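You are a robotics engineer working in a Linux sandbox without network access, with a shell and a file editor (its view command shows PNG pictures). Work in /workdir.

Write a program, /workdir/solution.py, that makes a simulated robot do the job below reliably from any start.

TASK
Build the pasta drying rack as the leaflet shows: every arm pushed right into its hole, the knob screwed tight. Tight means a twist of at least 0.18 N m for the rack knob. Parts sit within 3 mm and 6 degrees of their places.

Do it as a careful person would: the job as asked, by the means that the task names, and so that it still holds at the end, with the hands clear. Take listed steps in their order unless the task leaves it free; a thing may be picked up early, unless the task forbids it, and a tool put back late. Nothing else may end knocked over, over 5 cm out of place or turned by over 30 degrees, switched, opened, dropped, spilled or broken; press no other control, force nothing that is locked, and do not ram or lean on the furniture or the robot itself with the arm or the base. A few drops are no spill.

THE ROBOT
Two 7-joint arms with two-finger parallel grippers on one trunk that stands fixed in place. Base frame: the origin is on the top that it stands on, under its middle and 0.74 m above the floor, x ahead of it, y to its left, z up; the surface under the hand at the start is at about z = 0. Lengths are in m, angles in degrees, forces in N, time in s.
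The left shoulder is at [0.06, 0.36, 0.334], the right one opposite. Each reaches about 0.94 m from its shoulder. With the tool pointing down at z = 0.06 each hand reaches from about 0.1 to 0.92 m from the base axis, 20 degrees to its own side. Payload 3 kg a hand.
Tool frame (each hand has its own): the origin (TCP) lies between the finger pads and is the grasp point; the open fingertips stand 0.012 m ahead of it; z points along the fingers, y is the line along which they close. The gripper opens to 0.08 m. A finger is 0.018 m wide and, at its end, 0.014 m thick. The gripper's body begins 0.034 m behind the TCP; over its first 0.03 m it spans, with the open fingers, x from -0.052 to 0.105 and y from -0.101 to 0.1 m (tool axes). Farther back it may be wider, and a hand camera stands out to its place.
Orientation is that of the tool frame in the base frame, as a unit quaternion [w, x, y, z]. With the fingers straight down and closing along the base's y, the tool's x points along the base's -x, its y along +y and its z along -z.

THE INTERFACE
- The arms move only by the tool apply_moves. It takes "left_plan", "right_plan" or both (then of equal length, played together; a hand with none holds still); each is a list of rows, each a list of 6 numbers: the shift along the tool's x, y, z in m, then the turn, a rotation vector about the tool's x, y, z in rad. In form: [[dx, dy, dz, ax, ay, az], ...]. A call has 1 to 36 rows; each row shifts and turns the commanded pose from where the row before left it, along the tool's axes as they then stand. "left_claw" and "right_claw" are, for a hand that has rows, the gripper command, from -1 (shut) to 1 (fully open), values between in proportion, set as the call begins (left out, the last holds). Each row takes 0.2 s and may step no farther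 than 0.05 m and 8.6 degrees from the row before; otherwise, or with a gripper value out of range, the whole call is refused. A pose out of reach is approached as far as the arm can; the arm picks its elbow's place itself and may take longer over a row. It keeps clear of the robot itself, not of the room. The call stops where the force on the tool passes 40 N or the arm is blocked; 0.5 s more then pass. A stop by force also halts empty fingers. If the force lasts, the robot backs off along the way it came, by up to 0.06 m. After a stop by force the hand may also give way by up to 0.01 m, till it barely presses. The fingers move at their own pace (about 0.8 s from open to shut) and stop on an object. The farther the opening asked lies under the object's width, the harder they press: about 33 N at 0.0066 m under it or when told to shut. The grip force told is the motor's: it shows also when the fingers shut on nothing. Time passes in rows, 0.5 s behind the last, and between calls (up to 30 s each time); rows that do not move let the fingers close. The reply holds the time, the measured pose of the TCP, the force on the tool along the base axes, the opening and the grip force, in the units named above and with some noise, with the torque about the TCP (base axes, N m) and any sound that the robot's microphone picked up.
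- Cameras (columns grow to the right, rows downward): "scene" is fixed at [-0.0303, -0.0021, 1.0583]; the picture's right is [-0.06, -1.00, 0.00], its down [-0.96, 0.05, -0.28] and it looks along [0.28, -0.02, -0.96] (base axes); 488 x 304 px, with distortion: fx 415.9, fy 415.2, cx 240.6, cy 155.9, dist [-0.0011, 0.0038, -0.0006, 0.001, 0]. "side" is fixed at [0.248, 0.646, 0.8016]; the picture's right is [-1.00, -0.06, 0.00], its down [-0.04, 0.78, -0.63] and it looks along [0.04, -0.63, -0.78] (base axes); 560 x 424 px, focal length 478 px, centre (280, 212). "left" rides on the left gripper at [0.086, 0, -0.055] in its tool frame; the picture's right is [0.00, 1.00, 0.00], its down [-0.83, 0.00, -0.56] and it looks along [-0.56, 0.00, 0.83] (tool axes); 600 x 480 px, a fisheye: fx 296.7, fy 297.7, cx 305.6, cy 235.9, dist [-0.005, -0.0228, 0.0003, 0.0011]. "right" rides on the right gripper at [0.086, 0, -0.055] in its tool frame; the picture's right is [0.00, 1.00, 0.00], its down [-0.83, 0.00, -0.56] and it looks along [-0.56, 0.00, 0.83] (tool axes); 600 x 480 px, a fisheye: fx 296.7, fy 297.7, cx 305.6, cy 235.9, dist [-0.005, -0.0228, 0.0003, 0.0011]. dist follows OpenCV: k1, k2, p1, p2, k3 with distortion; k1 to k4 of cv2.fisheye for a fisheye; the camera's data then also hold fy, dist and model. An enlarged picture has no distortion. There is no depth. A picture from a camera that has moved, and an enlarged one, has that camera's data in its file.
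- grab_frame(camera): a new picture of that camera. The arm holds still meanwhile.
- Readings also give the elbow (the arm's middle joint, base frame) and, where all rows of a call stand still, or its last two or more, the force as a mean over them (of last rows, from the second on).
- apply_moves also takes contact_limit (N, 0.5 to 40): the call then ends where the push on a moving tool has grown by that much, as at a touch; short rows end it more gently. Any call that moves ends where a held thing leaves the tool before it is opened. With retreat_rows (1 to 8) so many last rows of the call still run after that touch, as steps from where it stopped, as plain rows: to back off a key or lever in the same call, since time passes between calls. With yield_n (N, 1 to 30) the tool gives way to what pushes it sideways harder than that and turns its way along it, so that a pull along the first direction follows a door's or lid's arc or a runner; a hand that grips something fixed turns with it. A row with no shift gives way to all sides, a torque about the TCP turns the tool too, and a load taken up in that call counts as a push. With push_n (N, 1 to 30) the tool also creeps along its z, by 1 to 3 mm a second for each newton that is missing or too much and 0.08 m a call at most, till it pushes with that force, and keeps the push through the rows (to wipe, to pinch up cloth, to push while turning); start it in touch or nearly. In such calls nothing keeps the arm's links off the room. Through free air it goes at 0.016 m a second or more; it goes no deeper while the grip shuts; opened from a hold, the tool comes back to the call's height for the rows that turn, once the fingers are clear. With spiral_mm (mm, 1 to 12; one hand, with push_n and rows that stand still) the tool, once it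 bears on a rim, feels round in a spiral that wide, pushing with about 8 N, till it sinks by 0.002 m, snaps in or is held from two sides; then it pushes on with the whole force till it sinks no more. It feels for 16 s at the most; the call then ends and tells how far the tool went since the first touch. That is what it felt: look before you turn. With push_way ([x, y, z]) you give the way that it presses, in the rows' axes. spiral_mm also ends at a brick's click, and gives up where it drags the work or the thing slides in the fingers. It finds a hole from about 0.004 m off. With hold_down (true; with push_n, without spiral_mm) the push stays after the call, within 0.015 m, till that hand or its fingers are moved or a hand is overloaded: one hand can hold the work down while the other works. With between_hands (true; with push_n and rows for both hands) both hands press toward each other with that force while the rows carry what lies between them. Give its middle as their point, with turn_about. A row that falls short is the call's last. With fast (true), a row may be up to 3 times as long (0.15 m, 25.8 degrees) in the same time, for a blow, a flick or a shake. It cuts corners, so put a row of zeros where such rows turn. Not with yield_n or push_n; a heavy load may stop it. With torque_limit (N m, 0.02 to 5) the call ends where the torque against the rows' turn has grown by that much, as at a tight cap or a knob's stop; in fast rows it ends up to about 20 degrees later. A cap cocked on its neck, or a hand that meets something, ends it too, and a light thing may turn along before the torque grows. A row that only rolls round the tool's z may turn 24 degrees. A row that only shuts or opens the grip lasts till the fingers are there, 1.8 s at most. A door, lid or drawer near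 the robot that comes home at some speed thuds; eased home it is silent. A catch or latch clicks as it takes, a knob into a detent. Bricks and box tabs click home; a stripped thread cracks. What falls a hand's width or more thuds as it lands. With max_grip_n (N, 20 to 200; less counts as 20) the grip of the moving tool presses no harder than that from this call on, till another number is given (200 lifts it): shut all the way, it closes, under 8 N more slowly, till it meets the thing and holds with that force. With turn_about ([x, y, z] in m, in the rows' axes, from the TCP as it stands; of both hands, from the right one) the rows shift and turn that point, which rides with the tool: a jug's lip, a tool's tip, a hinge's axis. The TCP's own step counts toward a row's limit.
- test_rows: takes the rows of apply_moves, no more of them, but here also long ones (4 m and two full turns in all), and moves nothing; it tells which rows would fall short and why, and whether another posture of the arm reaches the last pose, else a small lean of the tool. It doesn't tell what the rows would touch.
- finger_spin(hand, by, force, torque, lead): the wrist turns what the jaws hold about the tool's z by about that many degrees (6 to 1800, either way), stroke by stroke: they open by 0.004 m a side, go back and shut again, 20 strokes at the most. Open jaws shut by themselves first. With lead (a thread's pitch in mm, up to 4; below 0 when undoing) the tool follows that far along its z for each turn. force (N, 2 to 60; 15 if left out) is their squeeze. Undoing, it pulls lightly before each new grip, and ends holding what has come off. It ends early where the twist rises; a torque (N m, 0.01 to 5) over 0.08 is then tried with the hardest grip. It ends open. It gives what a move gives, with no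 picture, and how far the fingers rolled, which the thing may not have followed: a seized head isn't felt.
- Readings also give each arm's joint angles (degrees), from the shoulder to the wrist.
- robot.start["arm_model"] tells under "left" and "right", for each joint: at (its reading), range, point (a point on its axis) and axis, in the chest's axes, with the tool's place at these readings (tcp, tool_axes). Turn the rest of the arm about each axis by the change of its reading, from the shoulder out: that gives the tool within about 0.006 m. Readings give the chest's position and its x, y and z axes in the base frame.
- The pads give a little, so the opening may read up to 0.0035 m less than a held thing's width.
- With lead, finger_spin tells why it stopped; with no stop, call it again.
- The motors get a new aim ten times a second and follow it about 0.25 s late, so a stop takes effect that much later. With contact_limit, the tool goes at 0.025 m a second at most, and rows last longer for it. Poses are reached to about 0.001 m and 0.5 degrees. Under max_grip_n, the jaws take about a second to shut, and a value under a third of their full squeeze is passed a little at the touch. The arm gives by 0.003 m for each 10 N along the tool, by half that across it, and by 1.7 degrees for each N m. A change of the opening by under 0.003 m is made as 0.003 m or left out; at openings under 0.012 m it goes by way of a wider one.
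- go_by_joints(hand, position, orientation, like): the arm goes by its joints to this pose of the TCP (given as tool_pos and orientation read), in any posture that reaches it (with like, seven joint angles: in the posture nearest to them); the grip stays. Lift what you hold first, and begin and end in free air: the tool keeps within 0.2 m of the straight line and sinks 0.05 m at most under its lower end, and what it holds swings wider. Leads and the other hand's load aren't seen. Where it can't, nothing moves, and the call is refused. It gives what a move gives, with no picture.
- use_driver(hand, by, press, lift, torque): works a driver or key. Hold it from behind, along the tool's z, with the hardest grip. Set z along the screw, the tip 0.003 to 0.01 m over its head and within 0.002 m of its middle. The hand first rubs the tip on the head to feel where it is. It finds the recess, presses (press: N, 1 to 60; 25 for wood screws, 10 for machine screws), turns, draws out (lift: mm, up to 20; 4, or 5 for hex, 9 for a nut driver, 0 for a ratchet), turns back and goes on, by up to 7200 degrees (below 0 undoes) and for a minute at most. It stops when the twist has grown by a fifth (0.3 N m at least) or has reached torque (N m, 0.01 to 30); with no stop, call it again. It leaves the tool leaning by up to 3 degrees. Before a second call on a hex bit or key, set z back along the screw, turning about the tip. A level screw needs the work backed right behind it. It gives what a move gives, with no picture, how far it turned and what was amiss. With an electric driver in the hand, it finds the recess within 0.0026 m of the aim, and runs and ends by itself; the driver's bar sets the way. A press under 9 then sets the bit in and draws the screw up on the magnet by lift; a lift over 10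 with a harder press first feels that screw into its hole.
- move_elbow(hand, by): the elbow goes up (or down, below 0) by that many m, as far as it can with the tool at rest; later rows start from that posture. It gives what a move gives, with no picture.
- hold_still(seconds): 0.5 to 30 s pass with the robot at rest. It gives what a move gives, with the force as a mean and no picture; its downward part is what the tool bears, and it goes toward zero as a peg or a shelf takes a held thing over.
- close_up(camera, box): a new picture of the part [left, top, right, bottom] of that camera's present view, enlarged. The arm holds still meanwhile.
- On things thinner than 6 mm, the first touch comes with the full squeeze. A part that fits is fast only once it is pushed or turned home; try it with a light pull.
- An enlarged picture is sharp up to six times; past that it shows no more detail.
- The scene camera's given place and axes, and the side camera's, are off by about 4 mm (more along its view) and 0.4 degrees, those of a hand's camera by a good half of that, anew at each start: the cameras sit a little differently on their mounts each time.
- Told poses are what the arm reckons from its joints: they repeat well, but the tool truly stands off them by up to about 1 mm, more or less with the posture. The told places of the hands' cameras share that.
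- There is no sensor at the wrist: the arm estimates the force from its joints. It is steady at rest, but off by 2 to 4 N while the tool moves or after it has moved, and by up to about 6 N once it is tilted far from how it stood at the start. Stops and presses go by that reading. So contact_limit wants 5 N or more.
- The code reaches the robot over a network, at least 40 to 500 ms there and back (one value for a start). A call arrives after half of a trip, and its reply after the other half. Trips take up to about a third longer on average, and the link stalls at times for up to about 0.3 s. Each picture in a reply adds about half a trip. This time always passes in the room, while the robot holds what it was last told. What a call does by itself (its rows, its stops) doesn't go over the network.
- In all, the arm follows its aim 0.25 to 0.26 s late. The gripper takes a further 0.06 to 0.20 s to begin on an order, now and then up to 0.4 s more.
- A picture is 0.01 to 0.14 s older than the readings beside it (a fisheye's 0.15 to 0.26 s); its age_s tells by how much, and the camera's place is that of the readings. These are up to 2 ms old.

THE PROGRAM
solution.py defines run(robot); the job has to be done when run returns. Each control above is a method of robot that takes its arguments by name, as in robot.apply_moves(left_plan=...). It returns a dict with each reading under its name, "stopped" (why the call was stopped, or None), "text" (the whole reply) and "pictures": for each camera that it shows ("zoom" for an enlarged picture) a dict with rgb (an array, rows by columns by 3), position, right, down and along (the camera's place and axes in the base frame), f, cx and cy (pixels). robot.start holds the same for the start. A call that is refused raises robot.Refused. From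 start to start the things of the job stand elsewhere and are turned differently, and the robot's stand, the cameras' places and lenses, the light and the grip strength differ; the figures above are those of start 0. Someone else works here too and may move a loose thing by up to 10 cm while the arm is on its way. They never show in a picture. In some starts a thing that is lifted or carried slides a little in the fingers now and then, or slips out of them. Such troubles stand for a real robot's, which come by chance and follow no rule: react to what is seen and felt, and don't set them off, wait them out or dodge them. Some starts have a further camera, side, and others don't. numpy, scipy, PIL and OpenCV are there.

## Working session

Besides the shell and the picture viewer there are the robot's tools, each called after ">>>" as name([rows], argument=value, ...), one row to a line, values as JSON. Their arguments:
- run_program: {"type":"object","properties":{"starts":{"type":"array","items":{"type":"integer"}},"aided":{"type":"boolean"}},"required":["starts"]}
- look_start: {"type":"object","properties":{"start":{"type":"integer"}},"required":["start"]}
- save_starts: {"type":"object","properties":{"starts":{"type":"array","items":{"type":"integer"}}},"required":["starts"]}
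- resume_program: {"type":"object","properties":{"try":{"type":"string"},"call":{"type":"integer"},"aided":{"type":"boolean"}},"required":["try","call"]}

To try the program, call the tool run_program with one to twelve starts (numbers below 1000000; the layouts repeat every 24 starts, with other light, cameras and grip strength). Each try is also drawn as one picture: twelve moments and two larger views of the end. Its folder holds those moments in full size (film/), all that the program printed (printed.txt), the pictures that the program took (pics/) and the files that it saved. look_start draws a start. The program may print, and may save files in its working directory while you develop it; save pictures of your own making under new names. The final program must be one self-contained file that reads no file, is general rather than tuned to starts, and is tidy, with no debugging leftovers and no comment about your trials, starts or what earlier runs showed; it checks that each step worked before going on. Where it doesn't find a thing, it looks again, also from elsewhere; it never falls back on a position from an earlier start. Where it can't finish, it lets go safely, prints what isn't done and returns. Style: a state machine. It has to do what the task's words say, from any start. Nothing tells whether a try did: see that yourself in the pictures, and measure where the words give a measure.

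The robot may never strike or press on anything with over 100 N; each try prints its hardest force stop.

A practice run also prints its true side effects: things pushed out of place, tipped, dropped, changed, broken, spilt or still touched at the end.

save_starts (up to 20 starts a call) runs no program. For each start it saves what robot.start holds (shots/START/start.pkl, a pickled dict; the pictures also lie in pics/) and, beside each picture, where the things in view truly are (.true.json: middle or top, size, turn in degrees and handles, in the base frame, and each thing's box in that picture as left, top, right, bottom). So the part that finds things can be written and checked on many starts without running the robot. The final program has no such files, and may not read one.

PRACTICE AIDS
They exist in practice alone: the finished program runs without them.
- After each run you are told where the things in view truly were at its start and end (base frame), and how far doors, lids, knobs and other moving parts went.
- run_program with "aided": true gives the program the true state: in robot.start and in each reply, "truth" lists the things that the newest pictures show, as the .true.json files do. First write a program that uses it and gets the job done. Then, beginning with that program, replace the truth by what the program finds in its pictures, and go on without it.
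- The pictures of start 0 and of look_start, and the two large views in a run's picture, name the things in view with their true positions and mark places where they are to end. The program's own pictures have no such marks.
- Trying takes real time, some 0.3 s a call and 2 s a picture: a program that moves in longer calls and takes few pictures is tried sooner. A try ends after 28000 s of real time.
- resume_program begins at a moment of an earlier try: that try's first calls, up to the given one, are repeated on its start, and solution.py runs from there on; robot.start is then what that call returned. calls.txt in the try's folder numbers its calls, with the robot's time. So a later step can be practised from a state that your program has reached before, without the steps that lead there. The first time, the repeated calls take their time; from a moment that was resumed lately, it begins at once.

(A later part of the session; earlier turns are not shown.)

```bash
cd /workdir && cat src/30_space.py src/40_camera.py src/42_shape.py
```

```text
# ---------------------------------------------------------------- obstacles and paths


class Obstacles:
    """Solids to keep clear of: rods (capsules), upright drums, boxes and the far sides of planes."""

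    def __init__(self, rods=(), drums=(), boxes=(), planes=()):
        self.rods, self.drums, self.boxes, self.planes = list(rods), list(drums), list(boxes), list(planes)

    def __add__(self, other):
        return Obstacles(self.rods + other.rods, self.drums + other.drums,
                         self.boxes + other.boxes, self.planes + other.planes)

    def distance(self, points):
        """Distance from each point to the nearest solid."""
        shape, points = points.shape[:-1], points.reshape(-1, 3)
        best = np.full(len(points), 1.0)
        if self.rods:
            start, end, radius = (np.array(column) for column in zip(*self.rods))
            span = end - start
            length2 = (span ** 2).sum(1) + 1e-12
            ahead = points @ span.T - (start * span).sum(1)
            share = np.clip(ahead / length2, 0, 1)
            apart2 = (points ** 2).sum(1)[:, None] - 2 * points @ start.T + (start ** 2).sum(1)
            best = (np.sqrt(np.maximum(apart2 - 2 * share * ahead + share ** 2 * length2, 0)) - radius).min(1)
        for pose, radius, half in self.drums:
            local = (points - pose.p) @ pose.R
            best = np.minimum(best, _outside(np.column_stack([np.hypot(*local.T[:2]) - radius, abs(local[:, 2]) - half])))
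        for pose, half in self.boxes:
            best = np.minimum(best, _outside(abs((points - pose.p) @ pose.R) - half))
        for normal, level in self.planes:
            best = np.minimum(best, points @ normal - level)
        return best.reshape(shape)

    def blocks(self, points, eye):
        """Which of the points a solid hides from the eye."""
        left = np.linalg.norm(eye - points, axis=1)
        way = (eye - points) / left[:, None]
        gone, hidden = np.full(len(points), 0.002), np.zeros(len(points), bool)
        while (open_ := ~hidden & (gone < left - 0.012)).any():
            gap = self.distance(points[open_] + way[open_] * gone[open_, None])
            hidden[open_] = gap < 0
            gone[open_] += np.maximum(gap, 0.003)
        return hidden


def _outside(excess):
    return np.linalg.norm(np.maximum(excess, 0), axis=1) + np.minimum(excess.max(1), 0)


# The robot's camera pole: its foot, its clamp, the pole and its head.
POLE = Obstacles(drums=[(Pose(0.03 * UP), 0.052, 0.03)], boxes=[(Pose(0.085 * UP), np.array([0.08, 0.03, 0.03]))],
                 rods=[(0.1 * UP, np.array([-0.16, 0, 0.8]), 0.021), ((-0.12, 0, 0.85), (-0.12, 0, 0.85), 0.09)])


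class Space:
    """Tells how freely one arm stands among the obstacles, and finds joint paths through them."""

    LINK_MARGIN, SELF_MARGIN = 0.008, 0.03

    def __init__(self, arm, obstacles, extra=np.zeros((0, 4))):
        self.arm, self.obstacles, self.extra = arm, obstacles, extra
        count = len(arm.link)
        link = np.concatenate([arm.link, np.full(len(arm.hand) + len(extra), 7)])
        self.moving = link > 1
        self.margin = np.where(np.arange(len(link)) < count, self.LINK_MARGIN, 0.0)
        self.pairs = np.nonzero(((link[:, None] >= 5) & (link[None] <= 2))
                                | ((link[:, None] == 7) & (link[None] <= 4)))

    def clearance(self, q):
        """Least gap of each posture to the obstacles and to the arm itself."""
        centres, radii = self.arm.spheres(q, self.extra)
        outer = self.obstacles.distance(centres[:, self.moving]) - (radii + self.margin)[self.moving]
        a, b = self.pairs
        inner = np.linalg.norm(centres[:, a] - centres[:, b], axis=2) - radii[a] - radii[b]
        return np.minimum(outer.min(1), inner.min(1) - self.SELF_MARGIN)

    def passable(self, a, b, gap):
        """Whether the straight joint move keeps the gap, or near its ends as much as they have."""
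        count = int(np.abs(b - a) @ [0.6, 0.6, 0.5, 0.5, 0.3, 0.3, 0.12] / 0.012) + 2
        path = np.linspace(a, b, count)
        clear = self.clearance(path)
        travelled = 0.002 * np.arange(count)
        needed = np.minimum(gap, np.minimum(clear[0] + travelled, clear[-1] + travelled[::-1]) - 0.003)
        return bool((clear >= needed).all())

    def route(self, start, goal, rng, gap=0.02, rounds=150):
        """Postures to pass on the way to the goal (the last of them), or None."""
        if self.passable(start, goal, gap):
            return [goal]
        trees = ([[start]], [[goal]])
        for branches in trees:
            end = branches[0][0]
            here = self.arm.forward(end)
            for height in (0.06, 0.14, max(0.2, SAFE_HEIGHT - here.p[2])):
                raised, reached = self.arm.solve(here.shifted(height * UP), branches[-1][-1])
                if not reached[0] or not self.passable(branches[-1][-1], raised[0], gap):
                    break
                branches.append(branches[-1] + [raised[0]])
        if self.passable(trees[0][-1][-1], trees[1][-1][-1], gap):
            return self._shortened(trees[0][-1] + trees[1][-1][::-1], gap)
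        for k in range(rounds):
            middle = (start + goal) / 2 if k % 3 else self.arm.easy
            samples = np.clip(middle + rng.normal(size=(12, 7)) * 0.25 * (1 + k / 30), self.arm.low + 0.1, self.arm.high - 0.1)
            clear = self.clearance(samples)
            if clear.max() < gap + 0.01:
                continue
            sample, joined = samples[np.argmax(clear)], []
            for branches in trees:
                near = sorted(branches, key=lambda path: np.linalg.norm(path[-1] - sample))[:2]
                path = next((path + [sample] for path in near if self.passable(path[-1], sample, gap)), None)
                if path:
                    branches.append(path)
                    joined.append(path)
            if len(joined) == 2:
                return self._shortened(joined[0] + joined[1][-2::-1], gap)
        return None

    def _shortened(self, path, gap):
        out, at = [], 0
        while at < len(path) - 1:
            at = next((k for k in range(len(path) - 1, at + 1, -1) if self.passable(path[at], path[k], gap)), at + 1)
            out.append(path[at])
        return out
# ---------------------------------------------------------------- pictures


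def smooth(image, sigma):
    return cv2.GaussianBlur(image, (0, 0), sigma)


def sample(image, pixels):
    """The image's values at these (column, row) places; zero outside it."""
    at = np.asarray(pixels, np.float32)
    return cv2.remap(image, at, None, cv2.INTER_LINEAR, borderMode=cv2.BORDER_CONSTANT)


def doubled(normal):
    """A direction as its doubled angle, in which opposite directions are the same."""
    x, y = normal[..., 0], normal[..., 1]
    return np.stack([x * x - y * y, 2 * x * y], -1)


class Edges:
    """The edges of an image, judged by contrast relative to the brightness so that shade matters little."""

    def __init__(self, rgb, sigma=1.2):
        image = smooth(rgb.astype(np.float32), sigma)
        level = smooth(image, 4 * sigma) + 12
        self.dx = cv2.Sobel(image, -1, 1, 0, scale=sigma / 8) / level
        self.dy = cv2.Sobel(image, -1, 0, 1, scale=sigma / 8) / level
        self.faint = max(0.012, 3 * float(np.median(np.linalg.norm(self.dx[::4, ::4], axis=2))))
        self.blurred = {}

    @cached_property
    def lines(self):
        """Thin edges, as doubled directions of a length that saturates with the contrast."""
        dx, dy = self.dx, self.dy
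        tensor = np.dstack([(dx * dx - dy * dy).sum(2), 2 * (dx * dy).sum(2)])
        power = np.linalg.norm(tensor, axis=2)
        angle = np.arctan2(tensor[..., 1], tensor[..., 0]) / 2
        grid = np.dstack(np.meshgrid(np.arange(power.shape[1]), np.arange(power.shape[0])))
        normal = np.dstack([np.cos(angle), np.sin(angle)])
        crest = (power >= sample(power, grid + normal)) & (power > sample(power, grid - normal))
        beside = np.minimum(sample(power, grid + 3 * normal), sample(power, grid - 3 * normal))
        sharp = np.maximum(power - beside, 0) * crest
        return (tensor / (power[..., None] + 1e-12) * (sharp / (sharp + self.faint ** 2))[..., None]).astype(np.float32)

    def field(self, blur):
        """The thin edges spread by a blur, each with a crest of about one."""
        if blur not in self.blurred:
            self.blurred[blur] = smooth(self.lines, blur) * np.float32(2.5 * blur)
        return self.blurred[blur]

    def support(self, pixels, normals, blur):
        """For each row of outline points, how well edges of their direction lie under each."""
        return np.clip((sample(self.field(blur), pixels) * doubled(normals)).sum(-1), -0.5, 1)

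    def nearest(self, pixels, normals, reach):
        """Offset along each normal to the likeliest edge within reach, and that edge's clearness."""
        steps = np.arange(-reach - 1, reach + 1.25, 0.5)
        at = pixels[:, None] + steps[:, None] * normals[:, None]
        dx, dy = sample(self.dx, at), sample(self.dy, at)
        nx, ny = normals[:, 0, None, None], normals[:, 1, None, None]
        across, along = ((dx * nx + dy * ny) ** 2).sum(2), ((dy * nx - dx * ny) ** 2).sum(2)
        power = np.maximum(across - 3 * along, 0)
        before, peak, after = across[:, :-4], across[:, 2:-2], across[:, 4:]
        crest = (peak >= across[:, 1:-3]) & (peak > across[:, 3:-1])
        clear = crest * (power / (power + self.faint ** 2))[:, 2:-2]
        rows, best = np.arange(len(at)), np.argmax(clear / (1 + (steps[2:-2] / reach) ** 2), axis=1)
        shift = (after - before) / (2 * np.maximum(2 * peak - before - after, 1e-12))
        return steps[2:-2][best] + np.clip(shift[rows, best], -0.5, 0.5), clear[rows, best]


class Picture:
    """A picture with its camera (x right, y down, z along the view) and the solids that may block the view."""

    def __init__(self, data, correction=None, blockers=None):
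        self.rgb = data["rgb"]
        self.told = Pose(data["position"], axes(np.array(data["along"]), np.array(data["right"])))
        self.frame = self.told * correction if correction else self.told
        self.focal = np.array([data["f"], data.get("fy", data["f"])])
        self.centre = np.array([data["cx"], data["cy"]]) - 0.5
        self.fisheye = data["dist"] if data.get("model") == "fisheye" else None
        self.size = np.array(self.rgb.shape[1::-1])
        self.blockers = blockers or Obstacles()

    @cached_property
    def edges(self):
        return Edges(self.rgb, 0.8 if self.fisheye is not None else 1.2)

    def project(self, points, frame=None):
        frame = frame or self.frame
        local = (points - frame.p) @ frame.R
        if self.fisheye is None:
            return self.centre + self.focal * local[..., :2] / np.maximum(local[..., 2:], 1e-4)
        radius = np.linalg.norm(local[..., :2], axis=-1, keepdims=True) + 1e-12
        angle = np.arctan2(radius, local[..., 2:])
        bent = angle * np.polyval([*self.fisheye[::-1], 1], np.minimum(angle, 1.2) ** 2)
        return self.centre + self.focal * local[..., :2] * bent / radius

    def frames(self, points):
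        """Which of the points fall inside the picture."""
        pixels = self.project(points)
        inside = ((pixels > 4) & (pixels < self.size - 5)).all(-1)
        return inside & (unit(points - self.frame.p) @ self.frame.z > 0.53)

    def shows(self, points, others=None):
        """Which of the points are inside the picture and not hidden."""
        seen = self.frames(points)
        solids = self.blockers + others if others else self.blockers
        seen[seen] = ~solids.blocks(points[seen], self.frame.p)
        return seen
# ---------------------------------------------------------------- shapes


def ring(radius, height, count):
    """Points round the z axis, with their outward directions."""
    angle = (np.arange(count) + 0.5) * 2 * np.pi / count
    outward = np.column_stack([np.cos(angle), np.sin(angle), np.zeros(count)])
    return radius * outward + height * UP, outward


def crease(points, tangents, face, other_face=None):
    """Points of an edge with its direction and the normals of the faces that meet there."""
    return np.stack(np.broadcast_arrays(points, tangents, face, face if other_face is None else other_face), 1)


def straight(a, b, face, other_face=None):
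    count = int(np.clip(np.linalg.norm(b - a) / 0.0012, 3, 24))
    return crease(a + (b - a) * np.linspace(0.1, 0.9, count)[:, None], unit(b - a), face, other_face)


def square(side, height, face):
    corners = [side / 2 ** 0.5 * heading(np.pi / 4 + k * np.pi / 2) + height * UP for k in range(5)]
    return np.vstack([straight(a, b, face) for a, b in zip(corners, corners[1:])])


class Shape:
    """A turned solid. Skins are lines of (radius, height) from the bottom up, and marks are further edges.

    Soft marks, and corners at the heights in 'rounded', show only where they bound the view.
    """

    def __init__(self, skins, marks=(), soft=(), rounded=(), solid=None, step=0.003):
        self.solid = np.array(solid or skins[0], float)
        self.radius = self.solid[:, 0].max()
        self.bottom, self.top = self.solid[0, 1], self.solid[-1, 1]
        creases, sides = [*marks, *soft], []
        sharp = [np.full(len(mark), k < len(marks)) for k, mark in enumerate(creases)]
        for skin in map(np.array, skins):
            spans = np.diff(skin, axis=0)
            normals = unit(spans[:, ::-1] * (1, -1))
            for (radius, height), a, b in zip(skin[1:], normals, normals[1:]):
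                points, out = ring(radius, height, int(np.clip(2 * np.pi * radius / step, 24, 72)))
                creases.append(crease(points, np.cross(UP, out), a[0] * out + a[1] * UP, b[0] * out + b[1] * UP))
                sharp.append(np.full(len(points), height not in rounded))
            for start, span, normal in zip(skin, spans, normals):
                count = int(np.clip(np.linalg.norm(span) / step * 1.5, 1, 40))
                if normal[0] > 0.1:
                    sides += [(*(start + span * (k + 0.5) / count), *normal) for k in range(count)]
        self.creases, self.sharp, self.sides = np.vstack(creases), np.concatenate(sharp), np.array(sides)

    def outline(self, eye):
        """The points and directions of the edges that are seen from the eye, all in the shape's frame."""
        points, tangents, faces = self.creases[:, 0], self.creases[:, 1], self.creases[:, 2:]
        facing = np.einsum("nkj,nj->nk", faces, unit(eye - points))
        shown = np.where(self.sharp, facing.max(1) > 0.08, facing.prod(1) < 0)
        points, tangents = [points[shown]], [tangents[shown]]
        radius, height, out, up = self.sides.T
        cosine = (out * radius + up * (height - eye[2])) / (out * np.hypot(eye[0], eye[1]) + 1e-12)
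        radius, height, out, up, cosine = np.array([radius, height, out, up, cosine])[:, np.abs(cosine) < 0.98, None]
        for side in (-1, 1):
            angle = bearing(eye) + side * np.arccos(cosine)
            outward = np.hstack([np.cos(angle), np.sin(angle), 0 * angle])
            points.append(radius * outward + height * UP)
            tangents.append(out * UP - up * outward)
        points, tangents = np.vstack(points), np.vstack(tangents)
        way = unit(eye - points)
        ray = points[:, None] + way[:, None] * np.geomspace(0.002, self.top - self.bottom, 24)[:, None]
        bulk = np.interp(ray[..., 2], self.solid[:, 1], self.solid[:, 0], left=0, right=0)
        free = (np.hypot(ray[..., 0], ray[..., 1]) >= bulk - 0.0004).all(1) & (np.abs((way * tangents).sum(1)) < 0.97)
        return points[free], tangents[free]


def bevelled(r, h, low, high):
    """The skin of a cylinder with a bevel at each end."""
    return [(0, -h), (r - low, -h), (r, low - h), (r, h - high), (r - high, h), (0, h)]


def side_hole(angle):
    """The rim of a hub's side hole."""
    across, height, _ = ring(HOLE_RIM, 0, 28)[0].T
    depth = np.sqrt(HUB_RADIUS ** 2 - across ** 2)
    turn = rot(angle * UP).T
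    points = np.column_stack([depth, across, height]) @ turn
    tangents = unit(np.column_stack([across * height / depth, -height, across])) @ turn
    return crease(points, tangents, unit(points * (1, 1, 0)))


def hub_shape(twist=None, square_hole=True):
    """A hub, with its square hole along the axes and its side holes at a twist to it; without a twist, plain."""
    r, h, marks = HUB_RADIUS, HUB_HEIGHT / 2, []
    if twist is not None:
        marks = [side_hole(twist + k * np.pi / 2) for k in range(4)] + [square(HUB_SQUARE, h, UP)] * square_hole
    return Shape([bevelled(r, h, 0.0008, 0.003)], marks, rounded=[-h, 0.0008 - h])


def stand_shape(post=True):
    body = [(0, 0), (BASE_RADIUS, 0), (BASE_RADIUS, BASE_HEIGHT - 0.0025), (BASE_RADIUS - 0.002, BASE_HEIGHT),
            (0.0199, BASE_HEIGHT), (0.016, SEAT_HEIGHT), (0.005, SEAT_HEIGHT)]
    stud = [(0.004, POST_TOP), (0.004, STUD_TOP - 0.0014), (0.003, STUD_TOP), (0, STUD_TOP)]
    edges = []
    for angle in np.arange(4) * np.pi / 2:
        for side in (-1, 1):
            corner = POST_SIDE / 2 * heading(angle) + side * (POST_SIDE / 2 - POST_BEVEL) * heading(angle + np.pi / 2)
            edges.append(straight(corner + (SEAT_HEIGHT + 0.04) * UP, corner + POST_TOP * UP,
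                                  heading(angle), heading(angle + side * np.pi / 4)))
    return Shape([body, stud], soft=edges * post, solid=body + [(0.005, POST_TOP)] + stud)


def spacer_shape():
    r, h, b = SPACER_RADIUS, SPACER_HEIGHT / 2, SPACER_BORE
    bores = [crease(points, np.cross(UP, out), side * UP) for side in (-1, 1)
             for points, out in (ring(b + 0.001, side * h, 24), ring(b, side * (h - 0.001), 24))]
    return Shape([bevelled(r, h, 0.0007, 0.0007)], bores, rounded=[0.0007 - h, h - 0.0007], step=0.002)


def dowel_shape(middle=0.0):
    skin = np.array(bevelled(DOWEL_RADIUS, DOWEL_LENGTH / 2, 0.0015, 0.0015)) + (0, middle)
    return Shape([skin], rounded=skin[2:4, 1])


def knob_shape():
    r, h = KNOB_RADIUS, KNOB_HEIGHT / 2
    skin = [(0, -h), (0.014, -h), (0.014, -0.005), (r, 0), (r, 0.011), (0.012, h), (0, h)]
    return Shape([skin], rounded=[0, 0.011], step=0.002)
```

```bash
cd /workdir && cat src/44_fit.py src/46_kit.py src/48_find.py
```

```text
# ---------------------------------------------------------------- fitting shapes to pictures


class Trace:
    """A shape's outline in one picture, and how it moves with small shifts and turns along the given axes."""

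    def __init__(self, picture, shape, pose, along, others):
        points, tangents = shape.outline(pose.inverse()(picture.frame.p))
        points, tangents = pose(points), tangents @ pose.R.T
        self.total = len(points)
        seen = picture.shows(points, others)
        points, tangents = points[seen], tangents[seen]
        self.picture, self.points, self.pixels = picture, points, picture.project(points)
        slope = np.stack([picture.project(points + step) - self.pixels for step in 1e-5 * np.eye(3)], -1) / 1e-5
        self.normals = unit(np.einsum("nij,nj->ni", slope, tangents)[:, ::-1] * (1, -1) + 1e-12)
        lever = np.stack([np.cross(axis, points - pose.p) for axis in along.T], -1)
        self.motion = np.concatenate([slope @ along, slope @ lever], 2)
        self.across = np.einsum("ni,nik->nk", self.normals, self.motion)


class Fit:
    """Finds the pose of a shape near a guess; spread is the guess's doubt in shift and turn along the axes."""

    def __init__(self, pictures, shape, guess, spread, along=None, others=None):
        self.pictures, self.shape, self.others = pictures, shape, others
        self.guess = self.pose = guess
        self.spread = np.maximum(spread, 1e-6)
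        self.along = np.eye(3) if along is None else along
        self.quality = self.ends = self.seen = 0.0
        self.covariance = np.diag(self.spread ** 2)

    def _traces(self):
        traces = [Trace(picture, self.shape, self.pose, self.along, self.others) for picture in self.pictures]
        return [trace for trace in traces if len(trace.points) >= 8]

    def offset(self):
        return np.concatenate([(self.pose.p - self.guess.p) @ self.along, rotvec(self.pose.R @ self.guess.R.T) @ self.along])

    def _step(self, step):
        self.pose = self.pose.turned(self.along @ step[3:]).shifted(self.along @ step[:3])

    def search(self, count=1500):
        """A population of poses climbs onto the edges, first blurred and then ever sharper."""
        rng = np.random.default_rng(0)
        for doubt in (1.0, 0.3):
            traces = self._traces()
            if not traces:
                break
            motion = np.vstack([trace.across for trace in traces])
            stiffness = motion.T @ motion / len(motion)
            reach = doubt * np.sqrt(np.trace(stiffness * np.outer(self.spread, self.spread)))
            offset, steps = self.offset(), rng.normal(size=(count, 6)) * self.spread * doubt
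            steps[0] = 0
            for blur in [b for b in (8, 8, 5, 5, 3) if b < reach / 3] + [3, 2, 2, 1.3]:
                score = np.hstack([self._support(trace, steps, blur) for trace in traces]).mean(1)
                score -= 0.004 * (((steps + offset) / self.spread) ** 2).sum(1)
                best = steps[np.argsort(-score)[:count // 12]]
                jitter = np.linalg.cholesky(np.linalg.inv(4 * stiffness / blur ** 2 + np.diag(4 / self.spread ** 2)))
                steps = np.vstack([best, np.repeat(best, 11, 0) + rng.normal(size=(11 * len(best), 6)) @ jitter.T])
            self._step(best[0])
        return self.refine()

    @staticmethod
    def _support(trace, steps, blur):
        some = slice(None, None, len(trace.points) // 120 + 1)
        pixels = trace.pixels[some] + (steps @ trace.motion[some].reshape(-1, 6).T).reshape(len(steps), -1, 2)
        return trace.picture.edges.support(pixels, trace.normals[some], blur)

    def refine(self):
        """Draws the outline onto the nearest edges; quality is the share of it that then lies on one."""
        for reach in (4, 3, 2, 2):
            traces = self._traces()
            if not traces:
                self.quality = self.ends = self.seen = 0.0
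                break
            found = [trace.picture.edges.nearest(trace.pixels, trace.normals, reach) for trace in traces]
            miss, clear = np.hstack(found)
            motion, step = np.vstack([trace.across for trace in traces]), np.zeros(6)
            for _ in range(4):
                weight = clear / (1 + ((miss - motion @ step) / (0.4 * reach)) ** 2) ** 2 / 2
                matrix = motion.T @ (motion * weight[:, None]) + np.diag(self.spread ** -2.0)
                step = np.linalg.solve(matrix, motion.T @ (weight * miss) - self.offset() / self.spread ** 2)
            self._step(step)
            hits = clear / (1 + ((miss - motion @ step) / 1.5) ** 4)
            height = (np.vstack([trace.points for trace in traces]) - self.pose.p) @ self.pose.z
            self.quality = float(hits.mean())
            self.ends = min(np.mean(hits[end]) if end.any() else 0.0
                            for end in (height < self.shape.bottom + 0.002, height > self.shape.top - 0.002))
            self.seen = max(len(trace.points) / trace.total for trace in traces)
            self.covariance = np.linalg.inv(matrix)
        return self

    def rate(self, blur=1.3):
        """How well the outline lies on edges just as it stands."""
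        traces = self._traces()
        return float(np.hstack([self._support(t, np.zeros((1, 6)), blur) for t in traces]).mean()) if traces else 0.0


def best_spin(fits, shape):
    """The bearing of a shape with four like sides that suits best where these fits have found its round form."""
    def rate(angle):
        return sum(Fit(fit.pictures, shape, spun(fit.pose, angle), np.zeros(6), others=fit.others).rate(2) for fit in fits)

    return max(np.radians(np.arange(0, 90, 2.5)), key=rate)


def spun(pose, angle):
    """The pose turned about its own axis, so that its x has this bearing."""
    return Pose(pose.p, axes(pose.z, heading(angle)))


def square_bearing(fits, shape):
    """How a shape with four like sides is turned, from fits of its round form in several views."""
    rough, doubt = best_spin(fits, shape), (0.0003, 0.0003, 0.0003, 0.001, 0.001, 0.05)
    fits = [Fit(fit.pictures, shape, spun(fit.pose, rough), doubt, others=fit.others).refine() for fit in fits]
    return rough + np.average([fit.offset()[5] for fit in fits], weights=[1 / fit.covariance[5, 5] for fit in fits])


def mount_error(fits):
    """The error of a hand camera's mount, from free fits of the stand, which truly stands upright on the table."""
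    rows = [np.eye(6, 8) / np.array([0.0015, 0.0015, 0.005, 0.004, 0.004, 0.004])[:, None]]
    misses = [np.zeros(6)]
    for fit in fits:
        camera = fit.pictures[0].frame
        lever = np.cross(camera.R.T, fit.pose.p - camera.p).T
        effect = np.block([[camera.R, lever], [np.zeros((3, 3)), camera.R]])[:5]
        arm_error = effect @ np.diag([0.0003 ** 2] * 3 + [0.0008 ** 2] * 3) @ effect.T
        weight = np.linalg.inv(np.linalg.cholesky(fit.covariance[:5, :5] + arm_error))
        rows.append(weight @ np.hstack([effect, -np.eye(5, 2)]))
        misses.append(-weight @ np.concatenate([fit.pose.p - flat(fits[0].pose.p), np.cross(UP, fit.pose.z)[:2]]))
    error = np.linalg.lstsq(np.vstack(rows), np.concatenate(misses), rcond=None)[0]
    return Pose(error[:3], rot(error[3:6]))
# ---------------------------------------------------------------- the kit


class Kind:
    """A kind of part: its shape, the height along its axis where it is best gripped, and its side holes' twist."""

    def __init__(self, name, shape, grip_height=0.0, twist=None):
        self.name, self.shape, self.grip_height, self.twist = name, shape, grip_height, twist
        self.rough = shape if twist is None else PLAIN_HUB
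        self.radius, self.half = shape.radius, shape.top
        self.opening = min(2 * self.radius + 0.016, 0.08)


PLAIN_HUB = hub_shape()
GREEN, WHITE, RED = HUBS = [Kind(f"{colour} hub", hub_shape(twist), 0.009, twist) for colour, twist in
                            (("green", 0.0), ("white", np.radians(30)), ("red", np.radians(60)))]
SPACER = Kind("spacer", spacer_shape(), 0.011)
KNOB = Kind("knob", knob_shape(), 0.008)
ARM, ARM_FROM_TIP = Kind("arm", dowel_shape()), dowel_shape(DOWEL_LENGTH / 2)
STAND, ROUND_STAND = stand_shape(), stand_shape(post=False)
POST = Kind("stand", Shape([[(0, 0.2), (POST_SIDE / 2, 0.2), (POST_SIDE / 2, POST_TOP), (0, POST_TOP)]]), 0.262)
STACK = [GREEN, SPACER, WHITE, SPACER, RED, KNOB]
SEATED = HUB_RADIUS - HOLE_DEPTH + DOWEL_LENGTH / 2


class Part:
    """A part and where it is; its z is its axis."""

    def __init__(self, kind, pose, quality=1.0, handy=False):
        self.kind, self.pose, self.quality = kind, pose, quality
        self.handy = handy  # whether it is known to lie where it can be taken when its turn comes

    def solids(self):
        if self.kind is ARM:
            reach = (ARM.half - 0.003) * self.pose.z
            return Obstacles(rods=[(self.pose.p - reach, self.pose.p + reach, ARM.radius)])
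        return Obstacles(drums=[(self.pose, self.kind.radius, self.kind.half)])

    def spheres(self):
        """Spheres (x, y, z, radius) that cover the part."""
        kind = self.kind
        if kind is ARM:
            points, radius = np.linspace(-1, 1, 13)[:, None] * (kind.half - 0.004) * UP, 0.0075
        else:
            radius = min(kind.half, 0.011)
            points = np.vstack([ring(kind.radius - radius, z, 6)[0] for z in {radius - kind.half, kind.half - radius}])
        return np.column_stack([self.pose(points), np.full(len(points), radius)])

    def extent(self, margin=0.0):
        """Points that span the part."""
        spheres = self.spheres()
        return np.vstack([ball(sphere[:3], sphere[3] + margin) for sphere in spheres])

    def overlaps(self, other):
        """Whether the two are at one place as seen from above; arms may lie across each other."""
        if self.kind is other.kind is ARM and abs(self.pose.z @ other.pose.z) < 0.98:
            return False
        spheres = self.spheres()
        points = spheres[:, :3] + (other.pose.p[2] - self.pose.p[2]) * UP
        return bool((other.solids().distance(points) < spheres[:, 3] - 0.004).any())

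    @property
    def tilt(self):
        return between(self.pose.z, UP)


class Rack:
    """The stand with so many parts of the stack on its post, and the holes (level, number) that have their arms."""

    def __init__(self, pose, height=0, filled=()):
        self.pose, self.height, self.filled = pose, height, set(filled)
        self.bearing = 0.0  # of the post's sides, as last seen
        self.proud = {}  # by hole, the pose to which an arm has yet to be pushed
        self.tight = False

    def seat(self, level):
        below = sum(2 * kind.half for kind in STACK[:level])
        return self.pose * Pose((SEAT_HEIGHT + below + STACK[level].half) * UP)

    def arm(self, hole, hub=None):
        """The pose of the arm in a hole, its z outward, with the hub at its seat or where it was seen."""
        level, number = hole
        outward = heading(STACK[level].twist + number * np.pi / 2)
        return (hub or self.seat(level)) * Pose(SEATED * outward, axes(outward, UP))

    def holes(self, below=len(STACK)):
        return [(level, number) for level in range(below) if STACK[level] in HUBS for number in range(4)]

    def open_holes(self):
        return [hole for hole in self.holes(self.height) if hole not in self.filled]

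    def before(self, level):
        """The rack as it will be when that level is to go on."""
        return Rack(self.pose, level, self.holes(level))

    def extent(self):
        """Points that span the stand."""
        return self.pose(np.vstack([ring(BASE_RADIUS + 0.012, BASE_HEIGHT / 2, 12)[0], ball(STUD_TOP * UP, 0.012)]))

    def needs(self):
        return STACK[self.height:] + [ARM] * (len(self.holes()) - len(self.filled))

    def faults(self):
        """What keeps the rack from being finished, in words."""
        lacking = [f"{count} x {name} not fitted" for name, count in Counter(kind.name for kind in self.needs()).items()]
        return lacking + ["an arm is not right in"] * bool(self.proud) + ["the knob is not tight"] * (not self.tight)

    def solids(self, bare=False, leave_out=None):
        """The rack's solids, or all the space where it may be; bare leaves out the stand itself."""
        pose, solids = self.pose, Obstacles()
        if pose is None:
            return Obstacles(boxes=[(Pose((0.4, 0, 0)), np.array([0.23, 0.6, STUD_TOP]))])
        if not bare:
            solids = Obstacles(rods=[(pose(SEAT_HEIGHT * UP), pose((STUD_TOP - 0.005) * UP), 0.005)], drums=[
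                (pose * Pose(BASE_HEIGHT / 2 * UP), BASE_RADIUS, BASE_HEIGHT / 2),
                (pose * Pose(SEAT_HEIGHT / 2 * UP), 0.018, SEAT_HEIGHT / 2)])
        for level in set(range(self.height)) - {leave_out}:
            solids += Part(STACK[level], self.seat(level)).solids()
        for hole in self.filled - {leave_out}:
            solids += Part(ARM, self.arm(hole).shifted(-0.002 * UP)).solids()
        return solids
# ---------------------------------------------------------------- finding things


def level_grid(low, high, pitch, height):
    """Points in a level plane; rows run along y and columns along x."""
    x, y = np.meshgrid(np.arange(low[0], high[0], pitch), np.arange(low[1], high[1], pitch))
    return np.dstack([x, y, np.full_like(x, height)])


def warmth(rgb):
    """How far a colour is from blue toward red, whatever its brightness; wood is warm."""
    return np.log((rgb[..., 0] + 4.0) / (rgb[..., 2] + 4.0))


def greenness(rgb):
    return np.log((rgb[..., 1] + 4.0) / (rgb[..., 0] + 4.0))


def colours_at(picture, points):
    return sample(picture.rgb, np.clip(picture.project(points), 0, picture.size - 1)[None])[0]


class Room:
    """The tabletop's extent, and the walls and the leaflet that stand where it ends."""

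    PITCH = 0.01

    def __init__(self, pictures):
        grid = level_grid((0.15, -1.1), (1.0, 0.6), self.PITCH, 0.0)
        table = np.zeros(grid.shape[:2], bool)
        for picture in pictures:
            seen = picture.shows(grid.reshape(-1, 3)).reshape(table.shape)
            tone = warmth(sample(smooth(picture.rgb.astype(np.float32), 1), picture.project(grid)))
            near = tone[seen & (grid[..., 0] < 0.55) & (np.abs(grid[..., 1]) < 0.4)]
            table |= seen & (tone > np.percentile(near, 75) - 0.25)
        table = cv2.morphologyEx(table.astype(np.uint8), cv2.MORPH_OPEN, np.ones((3, 3))) > 0
        x, y = grid[0, :, 0], grid[:, 0, 1]
        along = np.convolve(table.sum(1) >= 8, np.ones(5), "same") > 2.5
        self.right, self.left = y[along].min() - self.PITCH / 2, y[along].max()
        self.front = np.percentile(np.where(table, x, 0).max(1)[along], 75) + self.PITCH / 2
        reach = np.where(table & (x < self.front - 0.1), x, 0).max(1)
        short = along & (reach < self.front - 0.15) & (reach > self.front - 0.3)
        labels = cv2.connectedComponents(short.astype(np.uint8)[None])[1][0]
        widest = labels == 1 + np.argmax(np.bincount(labels, minlength=2)[1:])
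        self.solids = Obstacles(planes=[(UP, 0.0), (-heading(0), -self.front), (heading(np.pi / 2), self.right)])
        self.solids += self._overhang(0.25, 0.72) + self._overhang(0.12, 0.58) + POLE
        self.leaflet = None
        if widest.sum() * self.PITCH > 0.1:
            self.leaflet = (np.median(reach[widest]), y[widest].min() - 0.02, y[widest].max() + 0.02)
            self.solids += self._easel(*self.leaflet)

    def _overhang(self, depth, height):
        """Space by the front wall that is kept free for a shelf."""
        return Obstacles(boxes=[(Pose((self.front, 0, height + 0.5)), np.array([depth, 2, 0.5]))])

    def _easel(self, foot, right, left):
        slope = np.array([self.front - 0.05 - foot, 0, LEAFLET_HEIGHT])
        turn = axes(slope, heading(0))
        middle = np.array([foot, (right + left) / 2, 0]) + slope / 2 + 0.1 * turn[:, 0]
        return Obstacles(boxes=[(Pose(middle, turn), np.array([0.1, (left - right) / 2, np.linalg.norm(slope) / 2]))])

    def holds(self, points):
        """Which of the points lie over the open table."""
        return self.solids.distance(points * (1, 1, 0) + 0.02 * UP) > 0.005


class Overhead:
    """A picture redrawn as the table would look from straight above, in which shapes are sought by their outlines."""

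    HEIGHT = 0.022

    def __init__(self, picture, room, pitch=0.001):
        self.picture, self.pitch = picture, pitch
        coarse = level_grid((-0.15, -1.0), (0.8, 0.8), 0.01, self.HEIGHT).reshape(-1, 3)
        coarse = coarse[room.holds(coarse) & (unit(picture.frame.p - coarse)[:, 2] > 0.6)]
        coarse = coarse[picture.shows(coarse)]
        self.empty = len(coarse) < 10
        if self.empty:
            return
        low = coarse.min(0)[:2] - 0.02
        self.grid = level_grid(low, coarse.max(0)[:2] + 0.02, pitch, self.HEIGHT)
        marks = np.zeros(self.grid.shape[:2], np.uint8)
        marks[tuple(np.round((coarse[:, :2] - low) / pitch).astype(int).T[::-1])] = 1
        self.seen = (cv2.dilate(marks, np.ones((int(0.011 / pitch) + 1,) * 2)) > 0) & picture.frames(self.grid)
        self.rgb = sample(smooth(picture.rgb.astype(np.float32), 0.6), picture.project(self.grid))
        field = Edges(self.rgb, 0.9).field(1.5) * self.seen[..., None]
        self.field = field / np.maximum(np.linalg.norm(field, axis=2, keepdims=True), 1)

    def guesses(self, shape, rests, count, least=0.25):
        """The likeliest poses of a shape that lies in one of these ways."""
        if self.empty:
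            return []
        scores, heights = [], []
        for rest in rests:
            points, tangents = shape.outline(rest.inverse()(5 * UP + 0.01))
            points, tangents = rest(points), tangents @ rest.R.T
            low = points[:, 2] < rest.p[2] + 0.03
            points, normals = points[low], doubled(unit(np.cross(tangents[low], UP)[:, :2]))
            cells = np.round(points[:, 1::-1] / self.pitch).astype(int)
            half = np.abs(cells).max(0)
            kernel = np.zeros((*(2 * half + 1), 2), np.float32)
            np.add.at(kernel, tuple((cells + half).T), normals / len(points))
            scores.append(sum(cv2.filter2D(self.field[..., k], -1, kernel[..., k], borderType=cv2.BORDER_CONSTANT)
                              for k in range(2)))
            heights.append(points[:, 2].mean())
        which, best = np.argmax(scores, 0), np.max(scores, 0) * self.seen
        peak = (best >= cv2.dilate(best, np.ones((17, 17)))) & (best > least)
        eye, out = self.picture.frame.p, []
        for row, column in np.argwhere(peak)[np.argsort(-best[peak])][:count]:
            k = which[row, column]
            place = eye + (self.grid[row, column] - eye) * (eye[2] - heights[k]) / (eye[2] - self.HEIGHT)
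            out.append((best[row, column], rests[k].shifted(flat(place))))
        return out


def leaning(height, tilt, count, period=2 * np.pi):
    """Poses at this height whose axes lean by the tilt, all round."""
    return [Pose(height * UP, rot(tilt * heading(angle))) for angle in np.arange(count) * period / count]


# How the parts usually lie: kind, resting poses, doubt along the part's own axes, and guesses to try in a picture.
USUAL_RESTS = [
    (WHITE, leaning(0.017, 0, 1), (0.004, 0.004, 0.005, 0.12, 0.12, 0), 4),
    (SPACER, leaning(0.015, 0, 1) + leaning(0.017, 0.45, 8), (0.004, 0.004, 0.005, 0.15, 0.15, 0), 4),
    (KNOB, leaning(0.021, 0, 1), (0.004, 0.004, 0.005, 0.05, 0.05, 0), 3),
    (ARM, [Pose(0.02 * UP, axes(heading(angle), UP)) for angle in np.arange(45) * np.pi / 45],
     (0.007, 0.005, 0.007, 0.03, 0.02, 0), 12),
]
# How they may lie after a fall.
ODD_RESTS = [
    (WHITE, leaning(0.017, np.pi, 1), (0.004, 0.004, 0.005, 0.15, 0.15, 0), 3),
    (WHITE, leaning(0.022, 0.4, 8), (0.004, 0.004, 0.006, 0.15, 0.15, 0), 3),
    (WHITE, leaning(0.031, np.pi / 2, 24), (0.005, 0.005, 0.005, 0.1, 0.1, 0), 3),
    (SPACER, leaning(0.018, np.pi / 2, 12, np.pi), (0.005, 0.005, 0.005, 0.15, 0.15, 0), 5),
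    (KNOB, leaning(0.021, np.pi, 1), (0.004, 0.004, 0.005, 0.1, 0.1, 0), 3),
    (KNOB, leaning(0.019, np.pi / 2, 24), (0.005, 0.005, 0.005, 0.15, 0.15, 0), 5),
    (ARM, [Pose(0.011 * UP, pose.R) for pose in USUAL_RESTS[-1][1]], (0.009, 0.007, 0.009, 0.04, 0.1, 0), 12),
]


def kind_by_colour(picture, kind, pose):
    """Tells the hubs apart by their rims, which have no glare, and the other parts from what is not of wood."""
    if kind in HUBS:
        shade = np.median(greenness(colours_at(picture, pose(ring(kind.radius - 0.002, kind.half - 0.0015, 32)[0]))))
        return GREEN if shade > 0.08 else RED if shade < -0.65 else WHITE
    inside = np.vstack([ring(0.65 * kind.radius, z, 8)[0] for z in np.linspace(-0.85, 0.85, 9) * kind.half])
    return kind if np.percentile(warmth(colours_at(picture, pose(inside))), 20) > 0.45 else None


def find_parts(picture, room, rests):
    """The parts that lie wholly in the picture; the same one may be found more than once."""
    overhead, parts = Overhead(picture, room), []
    for kind, poses, spread, count in rests:
        for score, guess in overhead.guesses(kind.rough, poses, count):
            fit = Fit([picture], kind.rough, guess, spread, guess.R).search(480)
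            if fit.quality > 0.58 and fit.seen > 0.92 and (kind is not ARM or fit.ends > 0.25):
                if found := kind_by_colour(picture, kind, fit.pose):
                    parts.append(Part(found, fit.pose, fit.quality + score / 2))
    return parts
```

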